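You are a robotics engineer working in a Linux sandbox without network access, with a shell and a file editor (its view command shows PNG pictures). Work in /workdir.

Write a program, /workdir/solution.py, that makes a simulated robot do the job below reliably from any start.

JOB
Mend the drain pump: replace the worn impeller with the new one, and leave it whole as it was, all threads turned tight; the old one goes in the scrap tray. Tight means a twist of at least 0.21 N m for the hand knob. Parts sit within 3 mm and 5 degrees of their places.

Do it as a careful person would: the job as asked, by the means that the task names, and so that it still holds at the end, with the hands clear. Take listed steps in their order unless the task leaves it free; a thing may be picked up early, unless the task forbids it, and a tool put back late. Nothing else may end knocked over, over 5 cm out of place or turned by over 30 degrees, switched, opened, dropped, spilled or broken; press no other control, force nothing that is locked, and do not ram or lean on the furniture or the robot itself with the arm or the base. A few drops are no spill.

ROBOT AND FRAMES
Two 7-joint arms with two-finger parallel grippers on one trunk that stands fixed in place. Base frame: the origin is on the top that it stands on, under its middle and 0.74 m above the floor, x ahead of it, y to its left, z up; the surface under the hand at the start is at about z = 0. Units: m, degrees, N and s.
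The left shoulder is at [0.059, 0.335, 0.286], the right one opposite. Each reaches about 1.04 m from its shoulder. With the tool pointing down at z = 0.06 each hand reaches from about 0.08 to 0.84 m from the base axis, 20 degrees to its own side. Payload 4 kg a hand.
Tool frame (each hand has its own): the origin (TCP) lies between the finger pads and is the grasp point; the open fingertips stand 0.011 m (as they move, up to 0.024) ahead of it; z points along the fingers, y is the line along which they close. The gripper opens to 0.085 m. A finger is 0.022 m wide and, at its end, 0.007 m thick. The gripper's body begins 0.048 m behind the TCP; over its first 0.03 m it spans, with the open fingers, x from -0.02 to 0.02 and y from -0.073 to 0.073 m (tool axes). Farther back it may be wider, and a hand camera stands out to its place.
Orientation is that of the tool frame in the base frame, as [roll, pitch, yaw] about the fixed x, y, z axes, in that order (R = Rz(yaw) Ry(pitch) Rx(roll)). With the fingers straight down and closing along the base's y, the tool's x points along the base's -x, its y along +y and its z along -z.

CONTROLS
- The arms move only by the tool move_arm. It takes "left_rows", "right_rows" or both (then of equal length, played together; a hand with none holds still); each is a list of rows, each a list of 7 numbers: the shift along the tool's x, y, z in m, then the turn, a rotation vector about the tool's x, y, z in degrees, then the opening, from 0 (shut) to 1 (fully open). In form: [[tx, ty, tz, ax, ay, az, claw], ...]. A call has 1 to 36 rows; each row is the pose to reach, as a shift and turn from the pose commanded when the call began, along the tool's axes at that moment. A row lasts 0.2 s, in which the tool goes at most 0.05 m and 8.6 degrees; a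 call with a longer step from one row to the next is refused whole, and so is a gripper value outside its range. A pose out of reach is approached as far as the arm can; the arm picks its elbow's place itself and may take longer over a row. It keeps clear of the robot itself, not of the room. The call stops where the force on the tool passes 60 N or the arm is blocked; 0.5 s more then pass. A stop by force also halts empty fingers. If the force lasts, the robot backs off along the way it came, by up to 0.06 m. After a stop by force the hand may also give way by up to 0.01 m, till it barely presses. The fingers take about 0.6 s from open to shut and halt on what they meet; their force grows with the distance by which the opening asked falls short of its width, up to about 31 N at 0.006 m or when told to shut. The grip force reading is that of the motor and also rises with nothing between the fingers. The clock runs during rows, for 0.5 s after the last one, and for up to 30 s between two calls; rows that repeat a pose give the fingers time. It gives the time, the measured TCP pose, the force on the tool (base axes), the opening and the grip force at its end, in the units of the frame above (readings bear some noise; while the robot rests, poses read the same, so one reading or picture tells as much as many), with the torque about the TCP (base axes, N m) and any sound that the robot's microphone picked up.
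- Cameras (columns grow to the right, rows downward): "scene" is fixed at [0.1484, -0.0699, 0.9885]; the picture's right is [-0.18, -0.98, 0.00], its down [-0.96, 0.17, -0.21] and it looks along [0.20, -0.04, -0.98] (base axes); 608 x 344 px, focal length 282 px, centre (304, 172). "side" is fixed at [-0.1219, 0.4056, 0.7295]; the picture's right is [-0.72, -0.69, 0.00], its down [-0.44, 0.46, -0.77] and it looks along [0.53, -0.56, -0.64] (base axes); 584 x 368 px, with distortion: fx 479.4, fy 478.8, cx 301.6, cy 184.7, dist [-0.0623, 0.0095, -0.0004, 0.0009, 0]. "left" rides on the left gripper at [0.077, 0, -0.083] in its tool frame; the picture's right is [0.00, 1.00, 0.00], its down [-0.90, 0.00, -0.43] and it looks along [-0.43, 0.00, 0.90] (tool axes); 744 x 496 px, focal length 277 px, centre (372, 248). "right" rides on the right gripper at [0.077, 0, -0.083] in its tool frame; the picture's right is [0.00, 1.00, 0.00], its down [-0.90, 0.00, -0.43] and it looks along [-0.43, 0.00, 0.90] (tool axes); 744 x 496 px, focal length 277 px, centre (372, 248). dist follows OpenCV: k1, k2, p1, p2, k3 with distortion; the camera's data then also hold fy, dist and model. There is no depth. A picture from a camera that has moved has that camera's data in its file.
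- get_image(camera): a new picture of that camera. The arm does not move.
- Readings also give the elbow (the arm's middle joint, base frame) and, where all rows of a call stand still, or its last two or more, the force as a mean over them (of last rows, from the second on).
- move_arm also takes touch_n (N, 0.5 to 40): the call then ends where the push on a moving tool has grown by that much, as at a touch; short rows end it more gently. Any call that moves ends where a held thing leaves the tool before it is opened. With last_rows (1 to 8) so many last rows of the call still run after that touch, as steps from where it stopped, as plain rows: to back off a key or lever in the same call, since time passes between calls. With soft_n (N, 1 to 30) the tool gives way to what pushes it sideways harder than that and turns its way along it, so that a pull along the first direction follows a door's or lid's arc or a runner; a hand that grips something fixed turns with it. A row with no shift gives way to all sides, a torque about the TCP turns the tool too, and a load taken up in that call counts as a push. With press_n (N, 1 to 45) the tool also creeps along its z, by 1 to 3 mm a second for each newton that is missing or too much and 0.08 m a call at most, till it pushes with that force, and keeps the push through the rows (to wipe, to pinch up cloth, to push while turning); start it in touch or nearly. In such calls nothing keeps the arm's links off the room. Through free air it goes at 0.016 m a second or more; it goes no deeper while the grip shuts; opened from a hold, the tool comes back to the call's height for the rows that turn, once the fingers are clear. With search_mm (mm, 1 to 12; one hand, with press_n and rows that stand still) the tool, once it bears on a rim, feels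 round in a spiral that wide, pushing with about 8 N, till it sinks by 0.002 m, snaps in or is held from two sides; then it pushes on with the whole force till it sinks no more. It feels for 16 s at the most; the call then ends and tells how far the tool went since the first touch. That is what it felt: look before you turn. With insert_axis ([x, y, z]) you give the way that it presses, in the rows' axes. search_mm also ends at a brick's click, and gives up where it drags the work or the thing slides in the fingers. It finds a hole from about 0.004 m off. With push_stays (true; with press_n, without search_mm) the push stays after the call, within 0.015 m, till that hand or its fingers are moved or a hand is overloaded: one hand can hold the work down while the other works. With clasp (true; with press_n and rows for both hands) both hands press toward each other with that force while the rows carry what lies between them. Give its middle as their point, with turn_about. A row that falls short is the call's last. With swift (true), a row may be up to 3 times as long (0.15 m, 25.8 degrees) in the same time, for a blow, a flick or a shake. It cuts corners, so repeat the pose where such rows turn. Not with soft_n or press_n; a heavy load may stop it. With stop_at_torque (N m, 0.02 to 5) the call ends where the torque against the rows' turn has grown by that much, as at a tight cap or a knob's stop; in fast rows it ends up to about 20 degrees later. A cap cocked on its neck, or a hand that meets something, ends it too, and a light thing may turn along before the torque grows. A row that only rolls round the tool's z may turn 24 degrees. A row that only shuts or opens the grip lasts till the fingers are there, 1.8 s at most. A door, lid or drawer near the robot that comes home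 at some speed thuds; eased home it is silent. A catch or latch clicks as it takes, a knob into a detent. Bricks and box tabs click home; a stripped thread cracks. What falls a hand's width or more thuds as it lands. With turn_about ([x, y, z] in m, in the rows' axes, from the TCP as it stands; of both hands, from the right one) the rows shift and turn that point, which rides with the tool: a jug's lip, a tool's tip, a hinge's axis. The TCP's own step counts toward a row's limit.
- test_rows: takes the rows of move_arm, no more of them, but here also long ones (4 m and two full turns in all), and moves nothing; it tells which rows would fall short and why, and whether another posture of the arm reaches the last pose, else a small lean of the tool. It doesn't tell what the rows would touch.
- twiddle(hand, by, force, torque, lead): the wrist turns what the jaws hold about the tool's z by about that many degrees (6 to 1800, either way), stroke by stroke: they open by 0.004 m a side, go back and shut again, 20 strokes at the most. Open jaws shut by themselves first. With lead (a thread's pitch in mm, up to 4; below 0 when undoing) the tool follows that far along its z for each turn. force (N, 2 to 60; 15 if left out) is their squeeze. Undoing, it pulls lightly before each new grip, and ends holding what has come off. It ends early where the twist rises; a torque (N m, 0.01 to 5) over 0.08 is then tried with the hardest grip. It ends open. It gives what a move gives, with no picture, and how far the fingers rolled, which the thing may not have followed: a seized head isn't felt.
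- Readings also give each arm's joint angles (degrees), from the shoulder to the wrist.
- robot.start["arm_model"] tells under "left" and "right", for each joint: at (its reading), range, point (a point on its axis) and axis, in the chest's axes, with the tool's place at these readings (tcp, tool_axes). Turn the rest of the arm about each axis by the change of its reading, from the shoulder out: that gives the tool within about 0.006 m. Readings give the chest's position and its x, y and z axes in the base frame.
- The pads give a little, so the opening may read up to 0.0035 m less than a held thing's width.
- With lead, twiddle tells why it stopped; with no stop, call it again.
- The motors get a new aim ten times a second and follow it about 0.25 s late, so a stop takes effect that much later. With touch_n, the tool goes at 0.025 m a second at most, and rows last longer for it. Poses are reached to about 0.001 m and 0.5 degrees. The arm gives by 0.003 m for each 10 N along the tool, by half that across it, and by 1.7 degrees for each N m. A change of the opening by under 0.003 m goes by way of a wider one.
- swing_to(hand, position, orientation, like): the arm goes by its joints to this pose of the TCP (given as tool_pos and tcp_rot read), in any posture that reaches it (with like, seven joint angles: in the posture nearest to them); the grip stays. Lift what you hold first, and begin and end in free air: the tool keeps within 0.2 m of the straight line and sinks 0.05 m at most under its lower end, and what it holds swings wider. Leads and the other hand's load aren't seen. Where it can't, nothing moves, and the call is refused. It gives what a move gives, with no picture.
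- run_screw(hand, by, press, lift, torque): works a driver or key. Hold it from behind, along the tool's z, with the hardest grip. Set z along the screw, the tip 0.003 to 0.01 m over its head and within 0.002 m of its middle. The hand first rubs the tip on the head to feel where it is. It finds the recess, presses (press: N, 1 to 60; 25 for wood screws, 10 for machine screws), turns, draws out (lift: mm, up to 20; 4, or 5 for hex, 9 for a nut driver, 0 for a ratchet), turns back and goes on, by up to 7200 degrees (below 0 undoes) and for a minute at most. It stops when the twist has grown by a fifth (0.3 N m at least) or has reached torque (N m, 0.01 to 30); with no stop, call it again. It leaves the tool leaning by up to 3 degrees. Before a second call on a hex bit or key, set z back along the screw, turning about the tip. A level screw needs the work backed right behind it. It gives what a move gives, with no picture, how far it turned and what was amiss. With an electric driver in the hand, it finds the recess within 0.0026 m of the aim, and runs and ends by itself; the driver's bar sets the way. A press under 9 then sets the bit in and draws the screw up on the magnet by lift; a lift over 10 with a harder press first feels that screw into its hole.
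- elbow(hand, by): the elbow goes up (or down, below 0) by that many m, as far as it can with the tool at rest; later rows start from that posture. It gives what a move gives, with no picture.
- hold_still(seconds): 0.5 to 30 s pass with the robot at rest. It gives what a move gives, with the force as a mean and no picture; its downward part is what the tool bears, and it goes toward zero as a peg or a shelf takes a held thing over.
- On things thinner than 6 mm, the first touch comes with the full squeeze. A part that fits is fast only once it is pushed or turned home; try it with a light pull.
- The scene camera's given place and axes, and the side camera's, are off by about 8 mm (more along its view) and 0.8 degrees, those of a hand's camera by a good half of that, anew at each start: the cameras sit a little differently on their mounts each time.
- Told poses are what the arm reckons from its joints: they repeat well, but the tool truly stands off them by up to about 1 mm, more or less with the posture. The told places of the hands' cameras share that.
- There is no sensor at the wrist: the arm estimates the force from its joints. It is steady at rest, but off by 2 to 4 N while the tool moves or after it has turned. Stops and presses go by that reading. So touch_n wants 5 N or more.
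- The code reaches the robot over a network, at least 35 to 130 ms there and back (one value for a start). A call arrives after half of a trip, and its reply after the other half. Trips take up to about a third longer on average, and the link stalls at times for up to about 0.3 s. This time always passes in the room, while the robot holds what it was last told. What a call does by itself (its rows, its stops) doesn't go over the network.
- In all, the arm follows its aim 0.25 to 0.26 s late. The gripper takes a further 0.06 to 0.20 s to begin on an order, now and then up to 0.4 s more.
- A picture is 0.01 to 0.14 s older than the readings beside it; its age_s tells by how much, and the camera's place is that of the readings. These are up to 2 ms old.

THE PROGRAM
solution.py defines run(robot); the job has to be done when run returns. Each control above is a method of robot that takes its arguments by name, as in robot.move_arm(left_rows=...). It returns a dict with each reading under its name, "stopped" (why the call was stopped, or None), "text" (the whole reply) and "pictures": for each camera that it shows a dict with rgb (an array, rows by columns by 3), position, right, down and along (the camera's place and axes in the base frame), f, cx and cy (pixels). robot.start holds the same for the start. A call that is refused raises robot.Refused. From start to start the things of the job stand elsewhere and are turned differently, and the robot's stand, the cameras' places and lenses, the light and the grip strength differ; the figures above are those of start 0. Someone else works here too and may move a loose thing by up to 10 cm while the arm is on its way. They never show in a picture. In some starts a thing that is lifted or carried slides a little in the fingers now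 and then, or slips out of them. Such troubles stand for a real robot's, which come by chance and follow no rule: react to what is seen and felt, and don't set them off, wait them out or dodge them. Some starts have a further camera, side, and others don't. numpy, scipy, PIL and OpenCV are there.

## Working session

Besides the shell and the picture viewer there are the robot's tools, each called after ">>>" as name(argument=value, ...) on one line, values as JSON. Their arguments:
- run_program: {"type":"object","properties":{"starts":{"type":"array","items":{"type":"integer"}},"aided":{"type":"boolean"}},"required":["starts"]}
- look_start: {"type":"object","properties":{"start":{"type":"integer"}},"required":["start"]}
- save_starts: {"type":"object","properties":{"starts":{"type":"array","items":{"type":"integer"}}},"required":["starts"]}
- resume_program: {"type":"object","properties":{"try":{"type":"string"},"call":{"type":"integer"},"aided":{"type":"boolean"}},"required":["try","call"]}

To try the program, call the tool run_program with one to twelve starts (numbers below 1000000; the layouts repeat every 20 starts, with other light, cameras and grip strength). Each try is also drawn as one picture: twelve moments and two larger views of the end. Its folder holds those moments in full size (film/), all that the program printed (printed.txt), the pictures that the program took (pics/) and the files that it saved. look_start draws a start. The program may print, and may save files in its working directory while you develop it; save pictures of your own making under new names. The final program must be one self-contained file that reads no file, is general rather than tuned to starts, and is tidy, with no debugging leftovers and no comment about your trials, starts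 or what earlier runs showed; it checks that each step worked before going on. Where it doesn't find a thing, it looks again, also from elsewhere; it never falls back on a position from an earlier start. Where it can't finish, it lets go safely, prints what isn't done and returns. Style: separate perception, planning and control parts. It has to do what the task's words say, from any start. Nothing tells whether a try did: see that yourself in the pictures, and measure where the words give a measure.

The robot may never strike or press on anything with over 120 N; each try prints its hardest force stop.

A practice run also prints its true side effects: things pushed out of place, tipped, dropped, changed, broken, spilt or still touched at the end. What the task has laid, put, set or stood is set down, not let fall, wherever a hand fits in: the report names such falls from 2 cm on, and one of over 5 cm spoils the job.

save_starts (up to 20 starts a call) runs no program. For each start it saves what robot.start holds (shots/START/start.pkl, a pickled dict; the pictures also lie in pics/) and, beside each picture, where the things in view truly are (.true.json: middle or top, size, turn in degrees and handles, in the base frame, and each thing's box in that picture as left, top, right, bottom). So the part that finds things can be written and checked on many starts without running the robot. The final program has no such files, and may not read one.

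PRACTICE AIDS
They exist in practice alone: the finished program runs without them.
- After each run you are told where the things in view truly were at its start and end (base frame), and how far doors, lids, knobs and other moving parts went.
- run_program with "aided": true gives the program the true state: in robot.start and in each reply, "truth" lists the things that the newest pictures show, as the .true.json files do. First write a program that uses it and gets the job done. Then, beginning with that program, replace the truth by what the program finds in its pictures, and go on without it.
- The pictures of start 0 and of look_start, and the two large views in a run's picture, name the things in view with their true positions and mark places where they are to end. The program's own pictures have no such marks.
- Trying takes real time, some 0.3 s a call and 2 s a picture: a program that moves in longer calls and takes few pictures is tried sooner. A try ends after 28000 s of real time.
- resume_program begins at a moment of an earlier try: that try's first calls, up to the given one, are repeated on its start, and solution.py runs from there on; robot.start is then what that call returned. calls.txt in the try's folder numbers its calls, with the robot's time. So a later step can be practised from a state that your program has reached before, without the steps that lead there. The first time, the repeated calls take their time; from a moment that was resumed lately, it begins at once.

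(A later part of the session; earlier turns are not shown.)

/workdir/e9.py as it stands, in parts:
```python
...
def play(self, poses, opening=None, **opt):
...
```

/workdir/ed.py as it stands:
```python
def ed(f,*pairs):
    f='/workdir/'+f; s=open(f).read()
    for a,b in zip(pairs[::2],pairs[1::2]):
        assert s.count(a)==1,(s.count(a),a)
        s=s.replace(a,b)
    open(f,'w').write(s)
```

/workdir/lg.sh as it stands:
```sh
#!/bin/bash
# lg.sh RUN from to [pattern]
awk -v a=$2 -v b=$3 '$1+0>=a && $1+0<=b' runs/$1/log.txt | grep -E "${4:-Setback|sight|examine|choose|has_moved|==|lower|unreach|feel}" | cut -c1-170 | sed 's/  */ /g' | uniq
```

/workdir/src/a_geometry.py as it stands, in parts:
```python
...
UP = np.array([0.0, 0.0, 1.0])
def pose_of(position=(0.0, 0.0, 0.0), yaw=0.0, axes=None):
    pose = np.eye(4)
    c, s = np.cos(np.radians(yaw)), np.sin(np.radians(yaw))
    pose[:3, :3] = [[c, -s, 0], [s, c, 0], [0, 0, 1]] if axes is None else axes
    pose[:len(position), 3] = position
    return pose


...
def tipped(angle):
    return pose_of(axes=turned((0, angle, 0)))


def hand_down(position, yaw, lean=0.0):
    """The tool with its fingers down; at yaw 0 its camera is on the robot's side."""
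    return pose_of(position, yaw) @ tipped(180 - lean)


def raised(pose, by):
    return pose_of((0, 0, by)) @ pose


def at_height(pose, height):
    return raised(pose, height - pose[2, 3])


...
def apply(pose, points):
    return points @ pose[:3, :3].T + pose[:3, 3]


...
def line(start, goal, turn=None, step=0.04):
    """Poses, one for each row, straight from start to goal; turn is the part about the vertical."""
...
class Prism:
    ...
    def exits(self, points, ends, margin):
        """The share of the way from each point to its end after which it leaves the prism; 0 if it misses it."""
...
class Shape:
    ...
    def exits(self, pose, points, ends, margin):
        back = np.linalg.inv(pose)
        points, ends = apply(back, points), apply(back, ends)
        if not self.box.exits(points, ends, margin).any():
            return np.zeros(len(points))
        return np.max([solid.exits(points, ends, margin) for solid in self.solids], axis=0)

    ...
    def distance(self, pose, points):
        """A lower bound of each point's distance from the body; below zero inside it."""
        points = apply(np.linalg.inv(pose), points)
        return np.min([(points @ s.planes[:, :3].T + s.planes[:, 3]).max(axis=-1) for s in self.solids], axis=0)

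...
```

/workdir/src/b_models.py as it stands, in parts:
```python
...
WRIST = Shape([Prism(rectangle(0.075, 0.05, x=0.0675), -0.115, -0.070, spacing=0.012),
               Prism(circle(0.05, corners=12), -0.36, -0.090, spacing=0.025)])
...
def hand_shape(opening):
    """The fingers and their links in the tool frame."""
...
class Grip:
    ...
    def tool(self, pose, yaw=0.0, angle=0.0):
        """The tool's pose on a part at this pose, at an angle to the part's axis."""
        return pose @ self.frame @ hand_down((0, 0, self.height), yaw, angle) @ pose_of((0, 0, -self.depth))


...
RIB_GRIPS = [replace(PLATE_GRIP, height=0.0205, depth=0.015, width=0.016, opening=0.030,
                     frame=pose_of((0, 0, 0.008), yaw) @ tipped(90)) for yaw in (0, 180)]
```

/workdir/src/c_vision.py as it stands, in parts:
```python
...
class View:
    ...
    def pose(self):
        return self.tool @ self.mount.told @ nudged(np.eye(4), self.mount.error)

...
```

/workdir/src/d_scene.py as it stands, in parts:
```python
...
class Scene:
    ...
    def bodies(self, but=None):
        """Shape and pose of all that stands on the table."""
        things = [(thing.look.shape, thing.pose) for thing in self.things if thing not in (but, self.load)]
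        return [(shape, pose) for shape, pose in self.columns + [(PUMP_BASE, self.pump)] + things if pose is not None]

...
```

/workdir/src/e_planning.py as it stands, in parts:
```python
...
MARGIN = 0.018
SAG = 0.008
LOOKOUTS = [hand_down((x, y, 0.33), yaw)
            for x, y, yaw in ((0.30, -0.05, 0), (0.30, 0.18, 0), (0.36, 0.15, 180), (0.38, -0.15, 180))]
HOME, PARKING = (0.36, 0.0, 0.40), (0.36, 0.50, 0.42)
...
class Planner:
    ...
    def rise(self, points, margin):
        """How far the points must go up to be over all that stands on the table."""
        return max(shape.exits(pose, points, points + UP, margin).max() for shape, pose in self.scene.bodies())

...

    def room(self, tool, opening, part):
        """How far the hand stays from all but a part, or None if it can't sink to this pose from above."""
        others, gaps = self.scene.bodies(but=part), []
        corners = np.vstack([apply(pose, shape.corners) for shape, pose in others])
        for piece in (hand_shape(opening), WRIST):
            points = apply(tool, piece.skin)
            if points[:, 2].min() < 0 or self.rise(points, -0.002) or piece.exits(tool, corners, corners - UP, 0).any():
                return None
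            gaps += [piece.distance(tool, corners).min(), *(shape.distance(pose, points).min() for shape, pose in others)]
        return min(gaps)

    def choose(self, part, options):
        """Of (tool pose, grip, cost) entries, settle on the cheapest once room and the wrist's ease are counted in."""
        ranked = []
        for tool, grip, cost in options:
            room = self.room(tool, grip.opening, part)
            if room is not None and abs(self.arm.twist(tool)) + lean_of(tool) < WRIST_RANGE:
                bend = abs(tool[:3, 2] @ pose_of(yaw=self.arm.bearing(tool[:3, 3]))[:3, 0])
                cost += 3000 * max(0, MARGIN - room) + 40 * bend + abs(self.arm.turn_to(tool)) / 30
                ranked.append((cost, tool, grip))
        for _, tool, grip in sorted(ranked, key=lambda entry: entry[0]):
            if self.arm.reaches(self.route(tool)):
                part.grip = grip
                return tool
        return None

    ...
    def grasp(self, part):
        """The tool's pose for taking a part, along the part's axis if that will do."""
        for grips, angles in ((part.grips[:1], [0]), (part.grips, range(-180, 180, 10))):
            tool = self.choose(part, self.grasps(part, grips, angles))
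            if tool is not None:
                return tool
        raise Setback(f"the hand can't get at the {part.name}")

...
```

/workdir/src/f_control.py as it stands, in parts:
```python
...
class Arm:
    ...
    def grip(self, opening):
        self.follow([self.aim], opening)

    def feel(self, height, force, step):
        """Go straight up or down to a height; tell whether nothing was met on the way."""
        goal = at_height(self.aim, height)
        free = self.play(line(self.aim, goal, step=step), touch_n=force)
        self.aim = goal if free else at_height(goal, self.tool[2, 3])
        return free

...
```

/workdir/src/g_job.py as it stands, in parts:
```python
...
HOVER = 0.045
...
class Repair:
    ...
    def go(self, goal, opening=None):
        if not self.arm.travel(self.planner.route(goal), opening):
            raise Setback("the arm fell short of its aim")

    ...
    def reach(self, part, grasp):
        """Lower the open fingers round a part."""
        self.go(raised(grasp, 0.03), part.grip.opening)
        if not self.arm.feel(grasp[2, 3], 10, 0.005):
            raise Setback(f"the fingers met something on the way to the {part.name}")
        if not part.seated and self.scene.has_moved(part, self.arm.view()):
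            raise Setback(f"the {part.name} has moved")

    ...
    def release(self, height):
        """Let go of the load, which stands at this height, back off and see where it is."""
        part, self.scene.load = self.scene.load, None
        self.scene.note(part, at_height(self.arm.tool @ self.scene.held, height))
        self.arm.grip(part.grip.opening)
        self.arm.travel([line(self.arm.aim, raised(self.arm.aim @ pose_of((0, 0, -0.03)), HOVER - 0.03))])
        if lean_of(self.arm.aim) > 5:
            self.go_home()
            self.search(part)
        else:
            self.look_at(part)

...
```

View /workdir/v/m1.png

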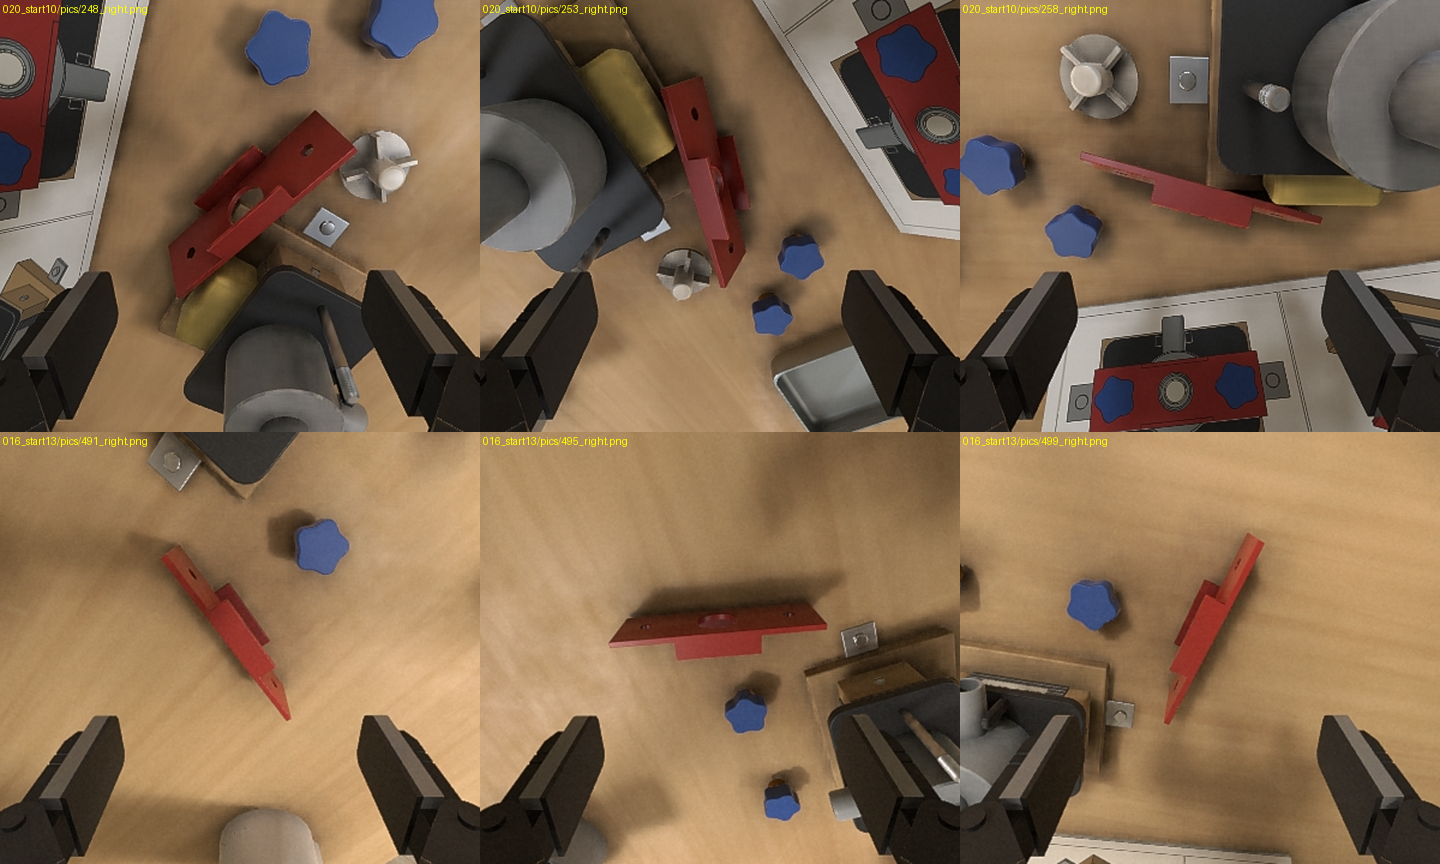

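```bash
cd /workdir && cat >> ed.py <<'E'
def between(f,a,b,new):
    f='/workdir/'+f; s=open(f).read(); i=s.index(a); j=s.index(b,i) if b else len(s); open(f,'w').write(s[:i]+new+s[j:])
E
python - <<'E'
from ed import *
ed('src/a_geometry.py','''def at_height(pose''','''def backed(tool, by):
    return tool @ pose_of((0, 0, -by))


def at_height(pose''')
ed('src/b_models.py','return pose @ self.frame @ hand_down((0, 0, self.height), yaw, angle) @ pose_of((0, 0, -self.depth))','return backed(pose @ self.frame @ hand_down((0, 0, self.height), yaw, angle), self.depth)',
'''frame=pose_of((0, 0, 0.008), yaw) @ tipped(90)) for yaw in (0, 180)]''','''frame=pose_of((0, y, 0.008), yaw) @ tipped(90)) for y in (0, 0.02, -0.02) for yaw in (0, 180)]''')
between('src/e_planning.py','    def room(self','    def choose(self','''    def room(self, tool, opening, part):
        """How far the hand stays from all but a part, or None if it can't sink and move in to this pose."""
        others, standoff, gaps = self.scene.bodies(but=part), backed(tool, STANDOFF), []
        corners = np.vstack([apply(pose, shape.corners) for shape, pose in others])
        for piece in (hand_shape(opening), WRIST):
            points = apply(tool, piece.skin)
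            gaps += [piece.distance(tool, corners).min(), *(shape.distance(pose, points).min() for shape, pose in others)]
            if (points[:, 2].min() < 0 or min(gaps) < -0.002 or self.rise(apply(standoff, piece.skin), -0.002)
                    or piece.exits(standoff, corners, corners - UP, 0).any()):
                return None
        return min(gaps)

''')
ed('src/e_planning.py','SAG = 0.008\n','SAG = 0.008\nSTANDOFF = 0.03\n')
ed('src/g_job.py','''        self.go(raised(grasp, 0.03), part.grip.opening)
        if not self.arm.feel(grasp[2, 3], 10, 0.005):
''','''        self.go(backed(grasp, STANDOFF), part.grip.opening)
        if not self.arm.play(line(self.arm.aim, grasp, step=0.005), touch_n=10):
''','raised(self.arm.aim @ pose_of((0, 0, -0.03)), HOVER - 0.03)','raised(backed(self.arm.aim, STANDOFF), HOVER - STANDOFF)')
E
python t25.py | grep -v "tilt 0 grip"; ./build.sh dev e9.py
```

```text
plate tilt 67 grip 6 lean 37 held 90 roll 0.39 room 11.1 -> lean 50 tilt 40 twist 112 [ 0.46 -0.16  0.07] 0.6s
plate tilt 12 grip 0 lean 12 held 0 roll 0.00 room 26.0 -> lean 0 tilt 0 twist -61 [ 0.22 -0.04  0.02] 0.1s
plate tilt 12 grip 0 lean 12 held 0 roll -0.00 room 30.2 -> lean 0 tilt 0 twist -121 [ 0.22 -0.04  0.02] 0.1s
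plate tilt 12 grip 0 lean 12 held 0 roll -0.00 room 15.4 -> lean 0 tilt 0 twist -1 [ 0.22 -0.04  0.02] 0.1s
plate tilt 30 grip 0 lean 30 held 0 roll 0.00 room 29.1 -> lean 0 tilt 0 twist -61 [ 0.22 -0.04  0.02] 0.1s
plate tilt 30 grip 0 lean 30 held 0 roll 0.00 room 8.3 -> lean 0 tilt 0 twist -121 [ 0.22 -0.04  0.02] 0.1s
plate tilt 30 grip 0 lean 30 held 0 roll 0.00 room 36.7 -> lean 0 tilt 0 twist -1 [ 0.22 -0.04  0.02] 0.1s
plate tilt 45 grip 6 lean 46 held 90 roll 0.71 room 29.7 -> lean 50 tilt 40 twist -37 [ 0.18 -0.04  0.05] 0.6s
plate tilt 45 grip 6 lean 46 held 90 roll -0.71 room 19.5 -> lean 50 tilt 40 twist 4 [ 0.24 -0.06  0.05] 0.5s
plate tilt 45 grip 4 lean 46 held 90 roll 0.71 room 13.3 -> lean 50 tilt 40 twist -34 [ 0.21 -0.03  0.05] 0.4s
plate tilt 80 grip 6 lean 14 held 90 roll -0.17 room 48.4 -> lean 50 tilt 40 twist 3 [ 0.24 -0.05  0.05] 0.7s
plate tilt 80 grip 6 lean 10 held 90 roll -0.17 room 33.9 -> lean 50 tilt 40 twist 4 [ 0.24 -0.06  0.04] 0.6s
plate tilt 80 grip 4 lean 10 held 90 roll 0.17 room 28.3 -> lean 50 tilt 40 twist -33 [ 0.21 -0.03  0.04] 0.7s
plate tilt 170 grip 0 lean 30 held 140 roll 0.00 room 25.9 -> lean 50 tilt 90 twist 92 [ 0.22 -0.07  0.08] 0.3s
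plate tilt 170 grip 0 lean 50 held 140 roll 0.00 room 20.3 -> lean 50 tilt 90 twist -88 [ 0.22 -0.07  0.08] 0.3s
plate tilt 170 grip 0 lean 40 held 130 roll 0.00 room 20.0 -> lean 50 tilt 80 twist -88 [ 0.22 -0.07  0.08] 0.3s
plate tilt 90 grip 6 lean 0 held 90 roll 0.00 room 54.5 -> lean 50 tilt 40 twist 4 [ 0.24 -0.06  0.04] 0.6s
plate tilt 90 grip 2 lean 0 held 90 roll 0.00 room 33.8 -> lean 50 tilt 40 twist 4 [ 0.23 -0.07  0.04] 0.6s
plate tilt 90 grip 2 lean 0 held 90 roll 0.00 room 31.6 -> lean 50 tilt 40 twist -35 [ 0.2  -0.04  0.04] 0.6s
housing tilt 90 grip 1 lean 37 held 60 roll -0.37 room 25.9 -> lean 50 tilt 10 twist 91 [ 0.23 -0.05  0.07] 1.1s
housing tilt 90 grip 2 lean 31 held 60 roll -0.14 room 19.2 -> lean 50 tilt 10 twist -58 [ 0.23 -0.05  0.04] 1.1s
housing tilt 90 grip 2 lean 41 held 50 roll 0.12 room 35.1 -> lean 50 tilt 0 twist -59 [ 0.23 -0.05  0.04] 1.1s
housing tilt 90 grip 2 lean 41 held 50 roll -0.14 room 21.4 -> lean 50 tilt 0 twist 92 [ 0.23 -0.06  0.04] 1.1s
housing tilt 90 grip 1 lean 45 held 50 roll -0.37 room 14.5 -> lean 50 tilt 0 twist -88 [ 0.23 -0.06  0.07] 1.1s
housing tilt 90 grip 1 lean 41 held 50 roll -0.12 room 28.0 -> lean 50 tilt 0 twist -88 [ 0.23 -0.06  0.07] 1.2s
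housing tilt 121 grip 0 lean 31 held 90 roll 0.00 room 31.5 -> lean 50 tilt 40 twist 90 [ 0.22 -0.05  0.07] 0.7s
housing tilt 121 grip 1 lean 11 held 110 roll -0.00 room 16.8 -> lean 50 tilt 60 twist -91 [ 0.21 -0.05  0.07] 0.8s
housing tilt 121 grip 0 lean 41 held 80 roll -0.00 room 20.6 -> lean 50 tilt 30 twist -89 [ 0.23 -0.05  0.07] 0.7s
worn tilt 121 grip 1 lean 31 held 90 roll -0.00 room 26.9 -> lean 50 tilt 40 twist 95 [ 0.27 -0.04  0.03] 0.8s
worn tilt 121 grip 1 lean 43 held 80 roll -0.22 room 18.8 -> lean 35 tilt 45 twist -77 [ 0.27 -0.04  0.03] 1.1s
worn tilt 121 grip 1 lean 41 held 80 roll 0.00 room 26.4 -> lean 35 tilt 45 twist -85 [ 0.26 -0.04  0.03] 1.1s
worn tilt 121 grip 1 lean 31 held 90 roll 0.00 room 26.8 -> lean 50 tilt 40 twist 95 [ 0.27 -0.04  0.03] 0.7s
worn tilt 121 grip 1 lean 43 held 80 roll -0.22 room 18.8 -> lean 35 tilt 45 twist -77 [ 0.27 -0.04  0.03] 1.0s
worn tilt 121 grip 1 lean 41 held 80 roll -0.00 room 26.4 -> lean 35 tilt 45 twist -85 [ 0.26 -0.04  0.03] 1.0s
knob tilt 61 grip 0 lean 31 held 30 roll 0.00 room 28.1 -> lean 30 tilt 0 twist 90 [ 0.24 -0.01  0.03] 0.4s
knob tilt 61 grip 0 lean 11 held 50 roll 0.00 room 18.7 -> lean 50 tilt 0 twist 90 [ 0.24 -0.02  0.03] 0.4s
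knob tilt 61 grip 0 lean 31 held 30 roll 0.00 room 26.9 -> lean 30 tilt 0 twist -90 [ 0.24 -0.01  0.03] 0.4s
knob tilt 90 grip 0 lean 30 held 60 roll 0.00 room 28.1 -> lean 50 tilt 10 twist 90 [ 0.24 -0.02  0.03] 0.3s
knob tilt 90 grip 0 lean 20 held 70 roll -0.00 room 18.3 -> lean 35 tilt 35 twist -90 [ 0.24 -0.02  0.03] 0.9s
knob tilt 90 grip 0 lean 40 held 50 roll -0.00 room 24.6 -> lean 35 tilt 15 twist -90 [ 0.24 -0.02  0.03] 0.9s
knob tilt 180 grip 0 lean 50 held 130 roll 0.00 room 20.6 -> lean 35 tilt 95 twist 80 [ 0.22 -0.    0.03] 1.3s
knob tilt 180 grip 0 lean 50 held 130 roll -0.00 room 21.4 -> lean 35 tilt 95 twist -90 [ 0.24 -0.02  0.03] 1.3s
knob tilt 180 grip 0 lean 50 held 130 roll -0.00 room 23.9 -> lean 35 tilt 95 twist 68 [ 0.22 -0.    0.03] 1.3s
1633 solution.py
```

>>> run_program(starts=[6,10,11,12,13,14,15,16,17,18,19,21], aided=true)

```text
start 6: the program ran to its end; ended at 1511 s after 765 calls; force stops 0; side effects: none; picture: runs/021_start6/film.png
truly, at the start (base frame, m): new impeller middle [0.133, 0.067, 0.014], turned -173.0 degrees; pump housing middle [0.261, 0.15, 0.094], turned -90.0 degrees; clamp plate middle [0.275, 0.15, 0.108], turned -90.0 degrees; hand knob middle [0.275, 0.196, 0.116], turned -90.0 degrees; hand knob middle [0.275, 0.104, 0.116], turned -90.0 degrees; bomba scrap top [0.345, -0.14, 0.004], turned -90.0 degrees; scrap tray middle [0.345, -0.14, 0.012], turned -90.0 degrees; leaflet middle [0.499, 0.233, 0.133], turned -72.0 degrees
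truly, at the end (base frame, m): new impeller middle [0.275, 0.15, 0.078], turned 180.0 degrees; pump housing middle [0.261, 0.15, 0.094], turned -90.0 degrees; clamp plate middle [0.276, 0.149, 0.108], turned -90.0 degrees; hand knob middle [0.275, 0.196, 0.116], turned 174.0 degrees; hand knob middle [0.275, 0.104, 0.116], turned 1.0 degrees; worn impeller middle [0.345, -0.141, 0.018], turned -91.0 degrees; bomba scrap top [0.345, -0.14, 0.004], turned -90.0 degrees; scrap tray middle [0.345, -0.14, 0.012], turned -90.0 degrees; leaflet middle [0.5, 0.233, 0.133], turned -72.0 degrees
 510.3 Setback: dropped on purpose
 664.1 Setback: dropped on purpose
 798.2 Setback: dropped on purpose
1511.0 The pump is mended.

start 10: the program ran to its end; ended at 1259 s after 580 calls; force stops 0; side effects: none; picture: runs/021_start10/film.png
truly, at the start (base frame, m): new impeller middle [0.225, 0.03, 0.014], turned -44.0 degrees; pump housing middle [0.211, 0.15, 0.094], turned -90.0 degrees; clamp plate middle [0.225, 0.15, 0.108], turned -90.0 degrees; hand knob middle [0.225, 0.196, 0.116], turned -90.0 degrees; hand knob middle [0.225, 0.104, 0.116], turned -90.0 degrees; bomba scrap top [0.295, -0.14, 0.004], turned -90.0 degrees; scrap tray middle [0.295, -0.14, 0.012], turned -90.0 degrees; leaflet middle [0.443, 0.208, 0.133], turned -80.0 degrees
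truly, at the end (base frame, m): new impeller middle [0.225, 0.15, 0.078], turned -1.0 degrees; pump housing middle [0.211, 0.149, 0.094], turned -90.0 degrees; clamp plate middle [0.348, 0.04, 0.008], turned -81.0 degrees; hand knob middle [0.3, 0.012, 0.015], turned -163.0 degrees; hand knob middle [0.271, -0.028, 0.013], turned 54.0 degrees; worn impeller middle [0.295, -0.141, 0.018], turned -1.0 degrees; bomba scrap top [0.295, -0.14, 0.004], turned -90.0 degrees; scrap tray middle [0.295, -0.14, 0.012], turned -90.0 degrees; leaflet middle [0.443, 0.208, 0.133], turned -80.0 degrees
 358.7 Setback: dropped on purpose
 499.7 Setback: dropped on purpose
 760.3 Setback: dropped on purpose
 934.1 Setback: the hand can't get at the clamp plate
 983.5 Setback: the hand can't get at the clamp plate
1064.8 Setback: the hand can't get at the clamp plate
1143.2 Setback: the hand can't get at the clamp plate
1223.5 Setback: the hand can't get at the clamp plate
1258.7 Not done: fit the clamp plate; start hand knob 1 on its stud; run hand knob 1 down; start hand knob 2 on its stud; run hand knob 2 down; turn both hand knobs tight; check the finished work

start 11: the program ran to its end; ended at 1793 s after 932 calls; force stops 0; side effects: none; picture: runs/021_start11/film.png
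truly, at the start (base frame, m): new impeller middle [0.135, -0.05, 0.014], turned 177.0 degrees; pump housing middle [0.311, 0.1, 0.094], turned -90.0 degrees; clamp plate middle [0.325, 0.1, 0.108], turned -90.0 degrees; hand knob middle [0.325, 0.146, 0.116], turned -90.0 degrees; hand knob middle [0.325, 0.054, 0.116], turned -90.0 degrees; worn impeller middle [0.325, 0.1, 0.078], turned -90.0 degrees; bomba scrap top [0.395, -0.19, 0.004], turned -90.0 degrees; scrap tray middle [0.395, -0.19, 0.012], turned -90.0 degrees; leaflet middle [0.575, 0.176, 0.133], turned -81.0 degrees
truly, at the end (base frame, m): new impeller middle [0.325, 0.1, 0.078], turned 178.0 degrees; pump housing middle [0.311, 0.101, 0.094], turned -90.0 degrees; clamp plate middle [0.325, 0.1, 0.108], turned -90.0 degrees; hand knob middle [0.325, 0.146, 0.116], turned -98.0 degrees; hand knob middle [0.325, 0.054, 0.116], turned -149.0 degrees; worn impeller middle [0.397, -0.189, 0.018], turned -90.0 degrees; bomba scrap top [0.395, -0.19, 0.004], turned -90.0 degrees; scrap tray middle [0.395, -0.19, 0.012], turned -90.0 degrees; leaflet middle [0.575, 0.176, 0.133], turned -81.0 degrees
 362.9 Setback: dropped on purpose
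 799.7 Setback: dropped on purpose
 911.2 Setback: dropped on purpose
1310.1 Setback: the hand knob can't be stood up
1793.1 The pump is mended.

start 12: the program ran to its end; ended at 1470 s after 720 calls; force stops 0; side effects: none; picture: runs/021_start12/film.png
truly, at the start (base frame, m): new impeller middle [0.268, -0.022, 0.014], turned 98.0 degrees; pump housing middle [0.311, 0.1, 0.094], turned -90.0 degrees; clamp plate middle [0.325, 0.1, 0.108], turned -90.0 degrees; hand knob middle [0.325, 0.146, 0.116], turned -90.0 degrees; hand knob middle [0.325, 0.054, 0.116], turned -90.0 degrees; worn impeller middle [0.325, 0.1, 0.078], turned -90.0 degrees; bomba scrap top [0.395, -0.19, 0.004], turned -90.0 degrees; leaflet middle [0.521, 0.111, 0.133], turned -89.0 degrees; scrap tray middle [0.395, -0.19, 0.012], turned -90.0 degrees
truly, at the end (base frame, m): new impeller middle [0.325, 0.1, 0.078], turned 90.0 degrees; pump housing middle [0.311, 0.101, 0.094], turned -90.0 degrees; clamp plate middle [0.325, 0.101, 0.108], turned -90.0 degrees; hand knob middle [0.325, 0.146, 0.116], turned 21.0 degrees; hand knob middle [0.325, 0.054, 0.116], turned 139.0 degrees; worn impeller middle [0.395, -0.191, 0.018], turned -90.0 degrees; bomba scrap top [0.395, -0.19, 0.004], turned -90.0 degrees; leaflet middle [0.521, 0.111, 0.133], turned -89.0 degrees; scrap tray middle [0.395, -0.19, 0.012], turned -90.0 degrees
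 384.8 Setback: dropped on purpose
 521.5 Setback: dropped on purpose
 975.5 Setback: dropped on purpose
1469.5 The pump is mended.

start 13: the program ran to its end; ended at 1049 s after 427 calls; force stops 0; side effects: none; picture: runs/021_start13/film.png
truly, at the start (base frame, m): new impeller middle [0.271, -0.124, 0.014], turned 113.0 degrees; pump housing middle [0.311, 0.05, 0.094], turned -90.0 degrees; clamp plate middle [0.325, 0.05, 0.108], turned -90.0 degrees; hand knob middle [0.325, 0.096, 0.116], turned -90.0 degrees; hand knob middle [0.325, 0.004, 0.116], turned -90.0 degrees; worn impeller middle [0.325, 0.05, 0.078], turned -90.0 degrees; bomba scrap top [0.375, -0.162, 0.004], turned 3.0 degrees; scrap tray middle [0.375, -0.162, 0.012], turned 3.0 degrees; leaflet middle [0.573, 0.104, 0.133], turned -87.0 degrees
truly, at the end (base frame, m): new impeller middle [0.271, -0.124, 0.014], turned 113.0 degrees; pump housing middle [-0.002, 0.281, 0.024], turned 76.0 degrees; clamp plate middle [0.251, 0.221, 0.008], turned -90.0 degrees; hand knob middle [0.232, 0.101, 0.013], turned 25.0 degrees; hand knob middle [0.231, 0.0, 0.013], turned 54.0 degrees; worn impeller middle [0.325, 0.05, 0.078], turned -90.0 degrees; bomba scrap top [0.375, -0.162, 0.004], turned 3.0 degrees; scrap tray middle [0.375, -0.162, 0.012], turned 3.0 degrees; leaflet middle [0.573, 0.104, 0.133], turned -87.0 degrees
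 390.7 Setback: dropped on purpose
 526.5 Setback: the pump housing is nowhere to be seen
 688.8 Setback: the pump housing is nowhere to be seen
 847.3 Setback: the pump housing is nowhere to be seen
1008.7 Setback: the pump housing is nowhere to be seen
1049.3 Not done: take off the pump housing; put the worn impeller in the scrap tray; fit the new impeller; fit the pump housing; fit the clamp plate; start hand knob 1 on its stud; run hand knob 1 down; start hand knob 2 on its stud; run hand knob 2 down; turn both hand knobs tight; check the finished work

start 14: the program ran to its end; ended at 1514 s after 715 calls; force stops 0; side effects: none; picture: runs/021_start14/film.png
truly, at the start (base frame, m): new impeller middle [0.188, 0.134, 0.014], turned 58.0 degrees; pump housing middle [0.311, 0.1, 0.094], turned -90.0 degrees; clamp plate middle [0.325, 0.1, 0.108], turned -90.0 degrees; hand knob middle [0.325, 0.146, 0.116], turned -90.0 degrees; hand knob middle [0.325, 0.054, 0.116], turned -90.0 degrees; bomba scrap top [0.259, -0.082, 0.004], turned 100.0 degrees; leaflet middle [0.518, 0.213, 0.133], turned -96.0 degrees; scrap tray middle [0.259, -0.082, 0.012], turned 100.0 degrees
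truly, at the end (base frame, m): new impeller middle [0.325, 0.101, 0.078], turned -90.0 degrees; pump housing middle [0.311, 0.101, 0.094], turned -90.0 degrees; clamp plate middle [0.325, 0.1, 0.108], turned -90.0 degrees; hand knob middle [0.325, 0.146, 0.116], turned 23.0 degrees; hand knob middle [0.325, 0.054, 0.116], turned 63.0 degrees; worn impeller middle [0.259, -0.083, 0.018], turned 100.0 degrees; bomba scrap top [0.259, -0.082, 0.004], turned 100.0 degrees; scrap tray middle [0.259, -0.082, 0.012], turned 100.0 degrees; leaflet middle [0.518, 0.213, 0.133], turned -96.0 degrees
 445.9 Setback: dropped on purpose
 708.3 Setback: dropped on purpose
 983.5 Setback: dropped on purpose
1513.8 The pump is mended.

start 15: the program ran to its end; ended at 1632 s after 849 calls; force stops 0; side effects: none; picture: runs/021_start15/film.png
truly, at the start (base frame, m): new impeller middle [0.318, 0.018, 0.014], turned 116.0 degrees; pump housing middle [0.311, 0.2, 0.094], turned -90.0 degrees; clamp plate middle [0.325, 0.2, 0.108], turned -90.0 degrees; hand knob middle [0.325, 0.246, 0.116], turned -90.0 degrees; hand knob middle [0.325, 0.154, 0.116], turned -90.0 degrees; bomba scrap top [0.189, -0.036, 0.004], turned 168.0 degrees; leaflet middle [0.592, 0.211, 0.133], turned -93.0 degrees; scrap tray middle [0.189, -0.036, 0.012], turned 168.0 degrees
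truly, at the end (base frame, m): new impeller middle [0.325, 0.2, 0.078], turned 92.0 degrees; pump housing middle [0.311, 0.2, 0.094], turned -90.0 degrees; clamp plate middle [0.326, 0.2, 0.108], turned -90.0 degrees; hand knob middle [0.325, 0.246, 0.116], turned 24.0 degrees; hand knob middle [0.325, 0.154, 0.116], turned -163.0 degrees; worn impeller middle [0.189, -0.035, 0.018], turned -101.0 degrees; bomba scrap top [0.189, -0.036, 0.004], turned 168.0 degrees; scrap tray middle [0.189, -0.036, 0.012], turned 168.0 degrees
 334.1 Setback: dropped on purpose
 420.5 Setback: dropped on purpose
 447.3 Setback: the hand can't get at the hand knob
 738.0 Setback: the new impeller has moved
1066.3 Setback: dropped on purpose
1631.8 The pump is mended.

start 16: the program ran to its end; ended at 1215 s after 616 calls; force stops 0; side effects: none; picture: runs/021_start16/film.png
truly, at the start (base frame, m): new impeller middle [0.222, -0.045, 0.014], turned 161.0 degrees; pump housing middle [0.311, 0.1, 0.094], turned -90.0 degrees; clamp plate middle [0.325, 0.1, 0.108], turned -90.0 degrees; hand knob middle [0.325, 0.146, 0.116], turned -90.0 degrees; hand knob middle [0.325, 0.054, 0.116], turned -90.0 degrees; bomba scrap top [0.395, -0.19, 0.004], turned -90.0 degrees; scrap tray middle [0.395, -0.19, 0.012], turned -90.0 degrees; leaflet middle [0.585, 0.153, 0.133], turned -100.0 degrees
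truly, at the end (base frame, m): new impeller middle [0.325, 0.1, 0.078], turned 180.0 degrees; pump housing middle [0.31, 0.101, 0.094], turned -90.0 degrees; clamp plate middle [0.325, 0.1, 0.108], turned -90.0 degrees; hand knob middle [0.325, 0.146, 0.116], turned 23.0 degrees; hand knob middle [0.325, 0.054, 0.116], turned 13.0 degrees; worn impeller middle [0.395, -0.19, 0.018], turned -90.0 degrees; bomba scrap top [0.395, -0.19, 0.004], turned -90.0 degrees; scrap tray middle [0.395, -0.19, 0.012], turned -90.0 degrees; leaflet middle [0.585, 0.153, 0.133], turned -100.0 degrees
 428.2 Setback: dropped on purpose
 527.8 Setback: dropped on purpose
 686.7 Setback: dropped on purpose
1214.6 The pump is mended.

start 17: the program ran to its end; ended at 2045 s after 1065 calls; force stops 0; side effects: none; picture: runs/021_start17/film.png
truly, at the start (base frame, m): new impeller middle [0.399, 0.13, 0.014], turned 95.0 degrees; pump housing middle [0.311, 0.0, 0.094], turned -90.0 degrees; clamp plate middle [0.325, 0.0, 0.108], turned -90.0 degrees; hand knob middle [0.325, 0.046, 0.116], turned -90.0 degrees; hand knob middle [0.325, -0.046, 0.116], turned -90.0 degrees; bomba scrap top [0.371, -0.149, 0.004], turned 68.0 degrees; leaflet middle [0.592, -0.098, 0.133], turned -89.0 degrees; scrap tray middle [0.371, -0.149, 0.012], turned 68.0 degrees
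truly, at the end (base frame, m): new impeller middle [0.325, 0.0, 0.078], turned 90.0 degrees; pump housing middle [0.311, 0.0, 0.094], turned -90.0 degrees; clamp plate middle [0.326, 0.001, 0.108], turned -90.0 degrees; hand knob middle [0.325, 0.046, 0.116], turned 13.0 degrees; hand knob middle [0.325, -0.046, 0.116], turned 57.0 degrees; worn impeller middle [0.371, -0.147, 0.018], turned -83.0 degrees; bomba scrap top [0.371, -0.15, 0.004], turned 68.0 degrees; scrap tray middle [0.371, -0.15, 0.012], turned 68.0 degrees; leaflet middle [0.592, -0.098, 0.133], turned -89.0 degrees
 339.3 Setback: dropped on purpose
 442.7 Setback: the hand can't get at the clamp plate
 532.3 Setback: dropped on purpose
 898.3 Setback: dropped on purpose
1320.6 Setback: the hand knob can't be stood up
1757.7 Setback: the hand knob can't be stood up
2045.2 The pump is mended.

start 18: the program ran to its end; ended at 1568 s after 759 calls; force stops 0; side effects: none; picture: runs/021_start18/film.png
truly, at the start (base frame, m): new impeller middle [0.185, -0.076, 0.014], turned 83.0 degrees; pump housing middle [0.311, 0.15, 0.094], turned -90.0 degrees; clamp plate middle [0.325, 0.15, 0.108], turned -90.0 degrees; hand knob middle [0.325, 0.196, 0.116], turned -90.0 degrees; hand knob middle [0.325, 0.104, 0.116], turned -90.0 degrees; bomba scrap top [0.395, -0.14, 0.004], turned -90.0 degrees; leaflet middle [0.621, 0.08, 0.133], turned -90.0 degrees; scrap tray middle [0.395, -0.14, 0.012], turned -90.0 degrees
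truly, at the end (base frame, m): new impeller middle [0.325, 0.15, 0.078], turned 89.0 degrees; pump housing middle [0.311, 0.151, 0.094], turned -90.0 degrees; clamp plate middle [0.325, 0.151, 0.108], turned -90.0 degrees; hand knob middle [0.325, 0.196, 0.116], turned -10.0 degrees; hand knob middle [0.325, 0.104, 0.116], turned -52.0 degrees; worn impeller middle [0.395, -0.14, 0.018], turned -90.0 degrees; bomba scrap top [0.395, -0.14, 0.004], turned -90.0 degrees; scrap tray middle [0.395, -0.14, 0.012], turned -90.0 degrees; leaflet middle [0.621, 0.08, 0.133], turned -90.0 degrees
 334.4 Setback: dropped on purpose
 481.0 Setback: dropped on purpose
 768.9 Setback: dropped on purpose
1568.0 The pump is mended.

start 19: the program ran to its end; ended at 1202 s after 617 calls; force stops 0; side effects: none; picture: runs/021_start19/film.png
truly, at the start (base frame, m): new impeller middle [0.367, -0.116, 0.014], turned -120.0 degrees; pump housing middle [0.261, 0.2, 0.094], turned -90.0 degrees; clamp plate middle [0.275, 0.2, 0.108], turned -90.0 degrees; hand knob middle [0.275, 0.246, 0.116], turned -90.0 degrees; hand knob middle [0.275, 0.154, 0.116], turned -90.0 degrees; bomba scrap top [0.342, 0.04, 0.004], turned 138.0 degrees; scrap tray middle [0.342, 0.04, 0.012], turned 138.0 degrees; leaflet middle [0.555, 0.198, 0.133], turned -94.0 degrees
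truly, at the end (base frame, m): new impeller middle [0.275, 0.2, 0.078], turned -90.0 degrees; pump housing middle [0.261, 0.2, 0.094], turned -90.0 degrees; clamp plate middle [0.276, 0.201, 0.108], turned -90.0 degrees; hand knob middle [0.275, 0.246, 0.116], turned 31.0 degrees; hand knob middle [0.275, 0.154, 0.116], turned -46.0 degrees; worn impeller middle [0.342, 0.041, 0.018], turned -102.0 degrees; bomba scrap top [0.342, 0.04, 0.004], turned 138.0 degrees; scrap tray middle [0.342, 0.04, 0.012], turned 138.0 degrees; leaflet middle [0.555, 0.198, 0.133], turned -94.0 degrees
 400.5 Setback: dropped on purpose
 624.0 Setback: dropped on purpose
 723.1 Setback: dropped on purpose
1202.0 The pump is mended.

start 21: the program ran to its end; ended at 1197 s after 531 calls; force stops 0; side effects: none; picture: runs/021_start21/film.png
truly, at the start (base frame, m): new impeller middle [0.157, -0.036, 0.014], turned 21.0 degrees; pump housing middle [0.311, 0.1, 0.094], turned -90.0 degrees; clamp plate middle [0.325, 0.1, 0.108], turned -90.0 degrees; hand knob middle [0.325, 0.146, 0.116], turned -90.0 degrees; hand knob middle [0.325, 0.054, 0.116], turned -90.0 degrees; bomba scrap top [0.395, -0.19, 0.004], turned -90.0 degrees; leaflet middle [0.516, 0.133, 0.133], turned -77.0 degrees; scrap tray middle [0.395, -0.19, 0.012], turned -90.0 degrees
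truly, at the end (base frame, m): new impeller middle [0.325, 0.1, 0.078], turned 0.0 degrees; pump housing middle [0.29, 0.081, 0.102], turned -91.0 degrees; clamp plate middle [0.27, -0.07, 0.008], turned -90.0 degrees; hand knob middle [0.231, 0.15, 0.013], turned 24.0 degrees; hand knob middle [0.23, 0.051, 0.013], turned 55.0 degrees; worn impeller middle [0.394, -0.189, 0.018], turned -90.0 degrees; bomba scrap top [0.395, -0.19, 0.004], turned -90.0 degrees; scrap tray middle [0.395, -0.19, 0.012], turned -90.0 degrees; leaflet middle [0.516, 0.133, 0.133], turned -77.0 degrees
 421.1 Setback: dropped on purpose
 535.4 Setback: dropped on purpose
 669.7 Setback: the pump housing is nowhere to be seen
 832.6 Setback: the pump housing is nowhere to be seen
 993.9 Setback: the pump housing is nowhere to be seen
1155.9 Setback: the pump housing is nowhere to be seen
1196.9 Not done: fit the pump housing; fit the clamp plate; start hand knob 1 on its stud; run hand knob 1 down; start hand knob 2 on its stud; run hand knob 2 down; turn both hand knobs tight; check the finished work
```

```bash
cd /workdir; cp -r src src_021; ./lg.sh 021_start17 895 1330 'Setback|sight_|choose \(|==|lower|feel' | cut -c1-165 | head -40; echo; ./lg.sh 021_start10 760 985 'Setback|sight|choose|==|unreach' | cut -c1-150 | head -40; echo;  ./lg.sh 021_start15 420 520 'Setback|sight|choose|==|unreach' | cut -c1-150 | head -12; echo;  ./lg.sh 021_start17 339 510 'Setback|sight|choose|==|unreach' | cut -c1-150 | head -14
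```

```text
 898.3 Setback: dropped on purpose
 944.6 sight_fallen hand knob True (85.7 233.8 30.8 y59.6 t177) err(0.7 -1.2 30.8 y36) tilt 180 a0.61 pic 71 11.1s
 944.6 == start hand knob 2 on its stud
 944.6 choose (95.9 222.3 30.5 y-48.4 t128) pic 71 0.7s
 967.2 feel 4 [ 96.6 221.9 45.2] [178.4, -52.4, 132.8] F [-0.6, 1.0, -1.1] op 0.0299 q [27, 72, -56, 111, 10, 1, 75]
 967.2 choose (199.1 73.6 31.4 y-18.4 t145) pic 72 0.3s
 986.7 feel 21 [199.6 73.1 34.8] [179.9, 35.3, 161.2] F [-0.4, 0.0, 0.3] op 0.0299 q [87, 49, -10, 104, 50, 57, 27] stopped in row 19 (right hand): the force on t
 988.4 sight_load hand knob (199.0 73.6 19.4 y147.0 t95) err(-17.0 5.6 19.4 y6) tilt 92 a0.39 pic 73 0.4s
1044.3 sight_fallen hand knob True (205.4 76.1 15.4 y-174.5 t90) err(-11.6 4.1 20.4 y-28) tilt 90 a0.74 pic 79 10.1s
1044.3 choose (218.5 64.8 34.0 y-19.5 t159) pic 79 0.3s
1065.1 feel 4 [219. 64.8 49.7] [161.2, -9.8, 164.0] F [-1.8, 0.5, -0.3] op 0.0299 q [39, 37, -25, 126, 14, 4, 91]
1065.1 choose (199.2 73.8 30.9 y-19.5 t145) pic 80 0.1s
1076.0 feel 21 [199.3 73.6 32.7] [-179.9, 34.8, 160.7] F [0.5, -0.3, 1.0] op 0.0299 q [101, 49, 12, 104, 32, 47, 42] stopped in row 20 (right hand): the force on 
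1077.8 sight_load hand knob (202.9 72.3 6.4 y45.5 t45) err(-7.1 2.3 15.4 y3) tilt 45 a0.48 pic 81 0.4s
1136.1 sight_fallen hand knob True (210.0 66.2 15.3 y-28.9 t89) err(-11.0 5.2 20.3 y-17) tilt 90 a0.71 pic 87 9.7s
1136.1 choose (220.5 52.5 34.0 y-28.9 t158) pic 87 0.3s
1155.4 feel 4 [221.3 51.2 48.9] [159.5, -8.5, 154.5] F [0.3, -0.2, -1.1] op 0.0308 q [48, 34, -16, 132, 10, -5, 83]
1155.4 choose (200.0 75.5 30.9 y-28.9 t145) pic 88 0.1s
1167.1 feel 21 [199.9 76.2 33.2] [180.0, 35.1, 151.1] F [-1.0, -0.4, 0.8] op 0.0304 q [104, 52, 19, 98, 20, 52, 47] stopped in row 20 (right hand): the force on t
1168.9 sight_load hand knob (203.4 74.5 6.3 y-28.6 t45) err(-5.6 3.5 15.3 y13) tilt 45 a0.46 pic 89 0.3s
1230.2 sight_fallen hand knob True (210.0 68.6 15.3 y-45.7 t90) err(-9.0 8.6 20.3 y-18) tilt 90 a0.72 pic 95 8.7s
1230.2 choose (219.7 51.3 33.5 y-45.7 t155) pic 95 0.3s
1249.0 feel 4 [219.8 51.6 48.6] [163.4, -18.6, 139.6] F [-0.3, 0.1, -0.8] op 0.0304 q [34, 38, -30, 132, -16, -6, 98]
1249.0 choose (199.0 73.1 31.2 y-15.7 t145) pic 96 0.1s
1261.4 feel 21 [198.5 73.7 32.4] [-179.8, 34.7, 164.4] F [1.5, 0.4, 2.2] op 0.0304 q [104, 48, 16, 106, 32, 43, 45] stopped in row 20 (right hand): the force on t
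1263.1 sight_load hand knob (202.7 72.4 5.7 y-15.5 t35) err(-7.3 2.4 12.7 y3) tilt 36 a0.66 pic 97 0.3s
1320.6 sight_fallen hand knob True (214.4 64.5 15.3 y-29.3 t90) err(-10.6 5.5 20.3 y-16) tilt 90 a0.72 pic 103 8.2s
1320.6 Setback: the hand knob can't be stood up

 760.3 Setback: dropped on purpose
 786.3 sight new impeller False (225.0 149.9 0.0 y0.0 t0) err(33.0 44.9 -58.0 y26) tilt 0 pic 48 3.0s
 786.3 sight_fallen new impeller True (192.3 105.1 58.3 y64.2 t0) err(0.3 0.1 0.3 y0) tilt 0 a0.68 pic 48 43.9s
 836.2 sight_fallen new impeller True (192.4 105.1 58.4 y64.4 t0) err(0.4 0.1 0.4 y0) tilt 0 a0.75 pic 51 36.1s
 836.2 == fit the new impeller
 836.2 choose (192.4 105.1 96.4 y-25.6 t180) pic 51 0.1s
 870.0 sight new impeller True (192.1 105.3 58.9 y64.4 t0) err(0.1 0.3 0.9 y0) tilt 0 a0.80 pic 52 0.4s
 870.0 choose (192.1 105.3 96.9 y-25.6 t180) pic 52 0.1s
 877.0 choose (225.0 149.9 102.0 y-0.0 t180) pic 53 0.1s
 881.4 sight_load new impeller (224.9 148.6 111.1 y90.4 t0) err(-1.1 -0.4 0.1 y0) tilt 1 a0.73 pic 54 0.5s
 881.4 choose (225.0 150.1 103.4 y-0.2 t180) pic 54 0.0s
 889.3 sight_load new impeller (224.6 149.8 64.4 y89.6 t0) err(-0.4 -0.2 0.4 y1) tilt 1 a0.71 pic 55 0.6s
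 892.2 sight new impeller True (225.0 149.9 64.0 y-1.1 t0) seated err(0.0 -0.1 -0.0 y-0) tilt 0 a0.82 pic 56 0.4s
 892.2 == fit the pump housing
 892.2 choose (459.5 -100.2 70.0 y-0.5 t180) pic 56 0.1s
 897.9 sight pump housing True (465.8 -200.1 0.0 y0.2 t0) err(0.0 -0.1 0.0 y0) tilt 0 a0.79 pic 57 0.9s
 897.9 choose (465.8 -200.1 70.0 y0.2 t180) pic 57 0.1s
 903.0 sight pump housing True (466.1 -200.2 0.0 y0.4 t0) err(0.3 -0.2 0.0 y0) tilt 0 a0.79 pic 58 0.9s
 903.0 choose (466.1 -200.2 70.0 y0.4 t180) pic 58 0.1s
 911.6 choose (225.0 149.9 128.0 y-0.0 t180) pic 59 0.1s
 921.1 sight_load pump housing (224.0 149.5 123.1 y-0.1 t0) err(0.2 -0.5 0.1 y-0) tilt 0 a0.79 pic 60 0.7s
 921.1 choose (225.9 149.9 128.2 y0.3 t180) pic 60 0.0s
 930.8 sight_load pump housing (224.8 149.4 57.7 y-0.1 t0) err(-0.0 0.4 -0.3 y-0) tilt 0 a0.84 pic 61 0.9s
 934.1 sight pump housing True (225.0 149.9 58.0 y-0.2 t0) seated err(0.2 0.9 -0.0 y-0) tilt 0 a0.66 pic 62 1.6s
 934.1 == fit the clamp plate
 934.1 choose None pic 62 0.0s
 934.1 choose None pic 62 0.1s
 934.1 Setback: the hand can't get at the clamp plate
 961.4 sight clamp plate True (347.8 40.2 0.0 y9.4 t0) err(-0.2 0.2 0.0 y0) tilt 0 a0.75 pic 65 0.8s
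 983.5 sight_fallen clamp plate True (347.7 40.2 0.0 y9.4 t0) err(-0.3 0.2 0.0 y0) tilt 0 a0.78 pic 68 42.0s
 983.5 == fit the clamp plate
 983.5 choose None pic 68 0.0s
 983.5 choose None pic 68 0.1s
 983.5 Setback: the hand can't get at the clamp plate

 420.5 Setback: dropped on purpose
 425.7 sight hand knob False (423.3 81.0 0.0 y0.0 t0) err(49.3 -43.0 0.0 y25) tilt 90 pic 19 2.2s
 425.7 sight_fallen hand knob True (373.3 105.6 2.6 y101.8 t98) err(-0.7 -18.4 2.6 y-17) tilt 90 a0.54 pic 19 15.4s
 447.3 sight_fallen hand knob True (377.3 112.6 18.2 y-78.8 t92) err(3.3 -11.4 18.2 y18) tilt 90 a0.64 pic 22 17.4s
 447.3 == take off hand knob 2
 447.3 choose None pic 22 0.0s
 447.3 unreachable right hand would fall short: row 1, 3, 4 (row 1: joint 6, 7 at its end (1 is at the shoulder); short by 0.008 m and 0.0 degrees; an
 447.3 unreachable right hand would fall short: row 1 (row 1: joint 6, 7 at its end (1 is at the shoulder); short by 0.008 m and 0.0 degrees; another 
 447.3 unreachable right hand would fall short: row 1, 3, 4 (row 1: joint 6, 7 at its end (1 is at the shoulder); short by 0.008 m and 0.0 degrees; an
 447.3 unreachable right hand would fall short: row 1 (row 1: joint 6, 7 at its end (1 is at the shoulder); short by 0.008 m and 0.0 degrees; another 
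 447.3 unreachable right hand would fall short: row 1, 3, 4 (row 1: joint 6, 7 at its end (1 is at the shoulder); short by 0.008 m and 0.0 degrees; an
 447.3 unreachable right hand would fall short: row 1 (row 1: joint 6, 7 at its end (1 is at the shoulder); short by 0.008 m and 0.0 degrees; another 

 339.3 Setback: dropped on purpose
 369.4 sight hand knob True (440.7 -89.7 0.0 y52.4 t0) err(-4.3 1.3 5.0 y-4) tilt 61 a0.66 pic 12 0.9s
 395.6 sight_fallen hand knob True (453.4 -97.4 8.9 y178.4 t62) err(8.4 -6.4 13.9 y-22) tilt 61 a0.79 pic 15 7.7s
 395.6 == take off hand knob 2
 395.6 choose None pic 15 0.0s
 395.6 choose (439.9 -83.7 32.8 y154.5 t154) pic 15 0.3s
 416.4 unreachable right hand would fall short: row 8, 9, 10 (row 8: the arm would meet the robot's body; short by 0.013 m and 70.0 degrees; another p
 416.4 choose (280.6 147.3 27.8 y-145.5 t140) pic 16 0.3s
 432.4 sight_load hand knob (270.2 140.8 1.6 y-109.9 t0) err(1.2 0.8 1.6 y-1) tilt 1 a0.09 pic 17 0.4s
 439.5 sight hand knob True (269.6 139.6 0.0 y35.4 t0) err(-0.4 -0.4 0.0 y0) tilt 0 a0.80 pic 20 0.4s
 442.7 sight_fallen hand knob True (269.7 139.7 0.0 y35.4 t0) err(-0.3 -0.3 0.0 y0) tilt 0 a0.85 pic 23 8.6s
 442.7 == take off the clamp plate
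 442.7 unreachable right hand would fall short: row 1 (row 1: joint 6 at its end (1 is at the shoulder); short by 0.017 m and 1.0 degrees; another pos
 442.7 choose None pic 23 0.1s
```

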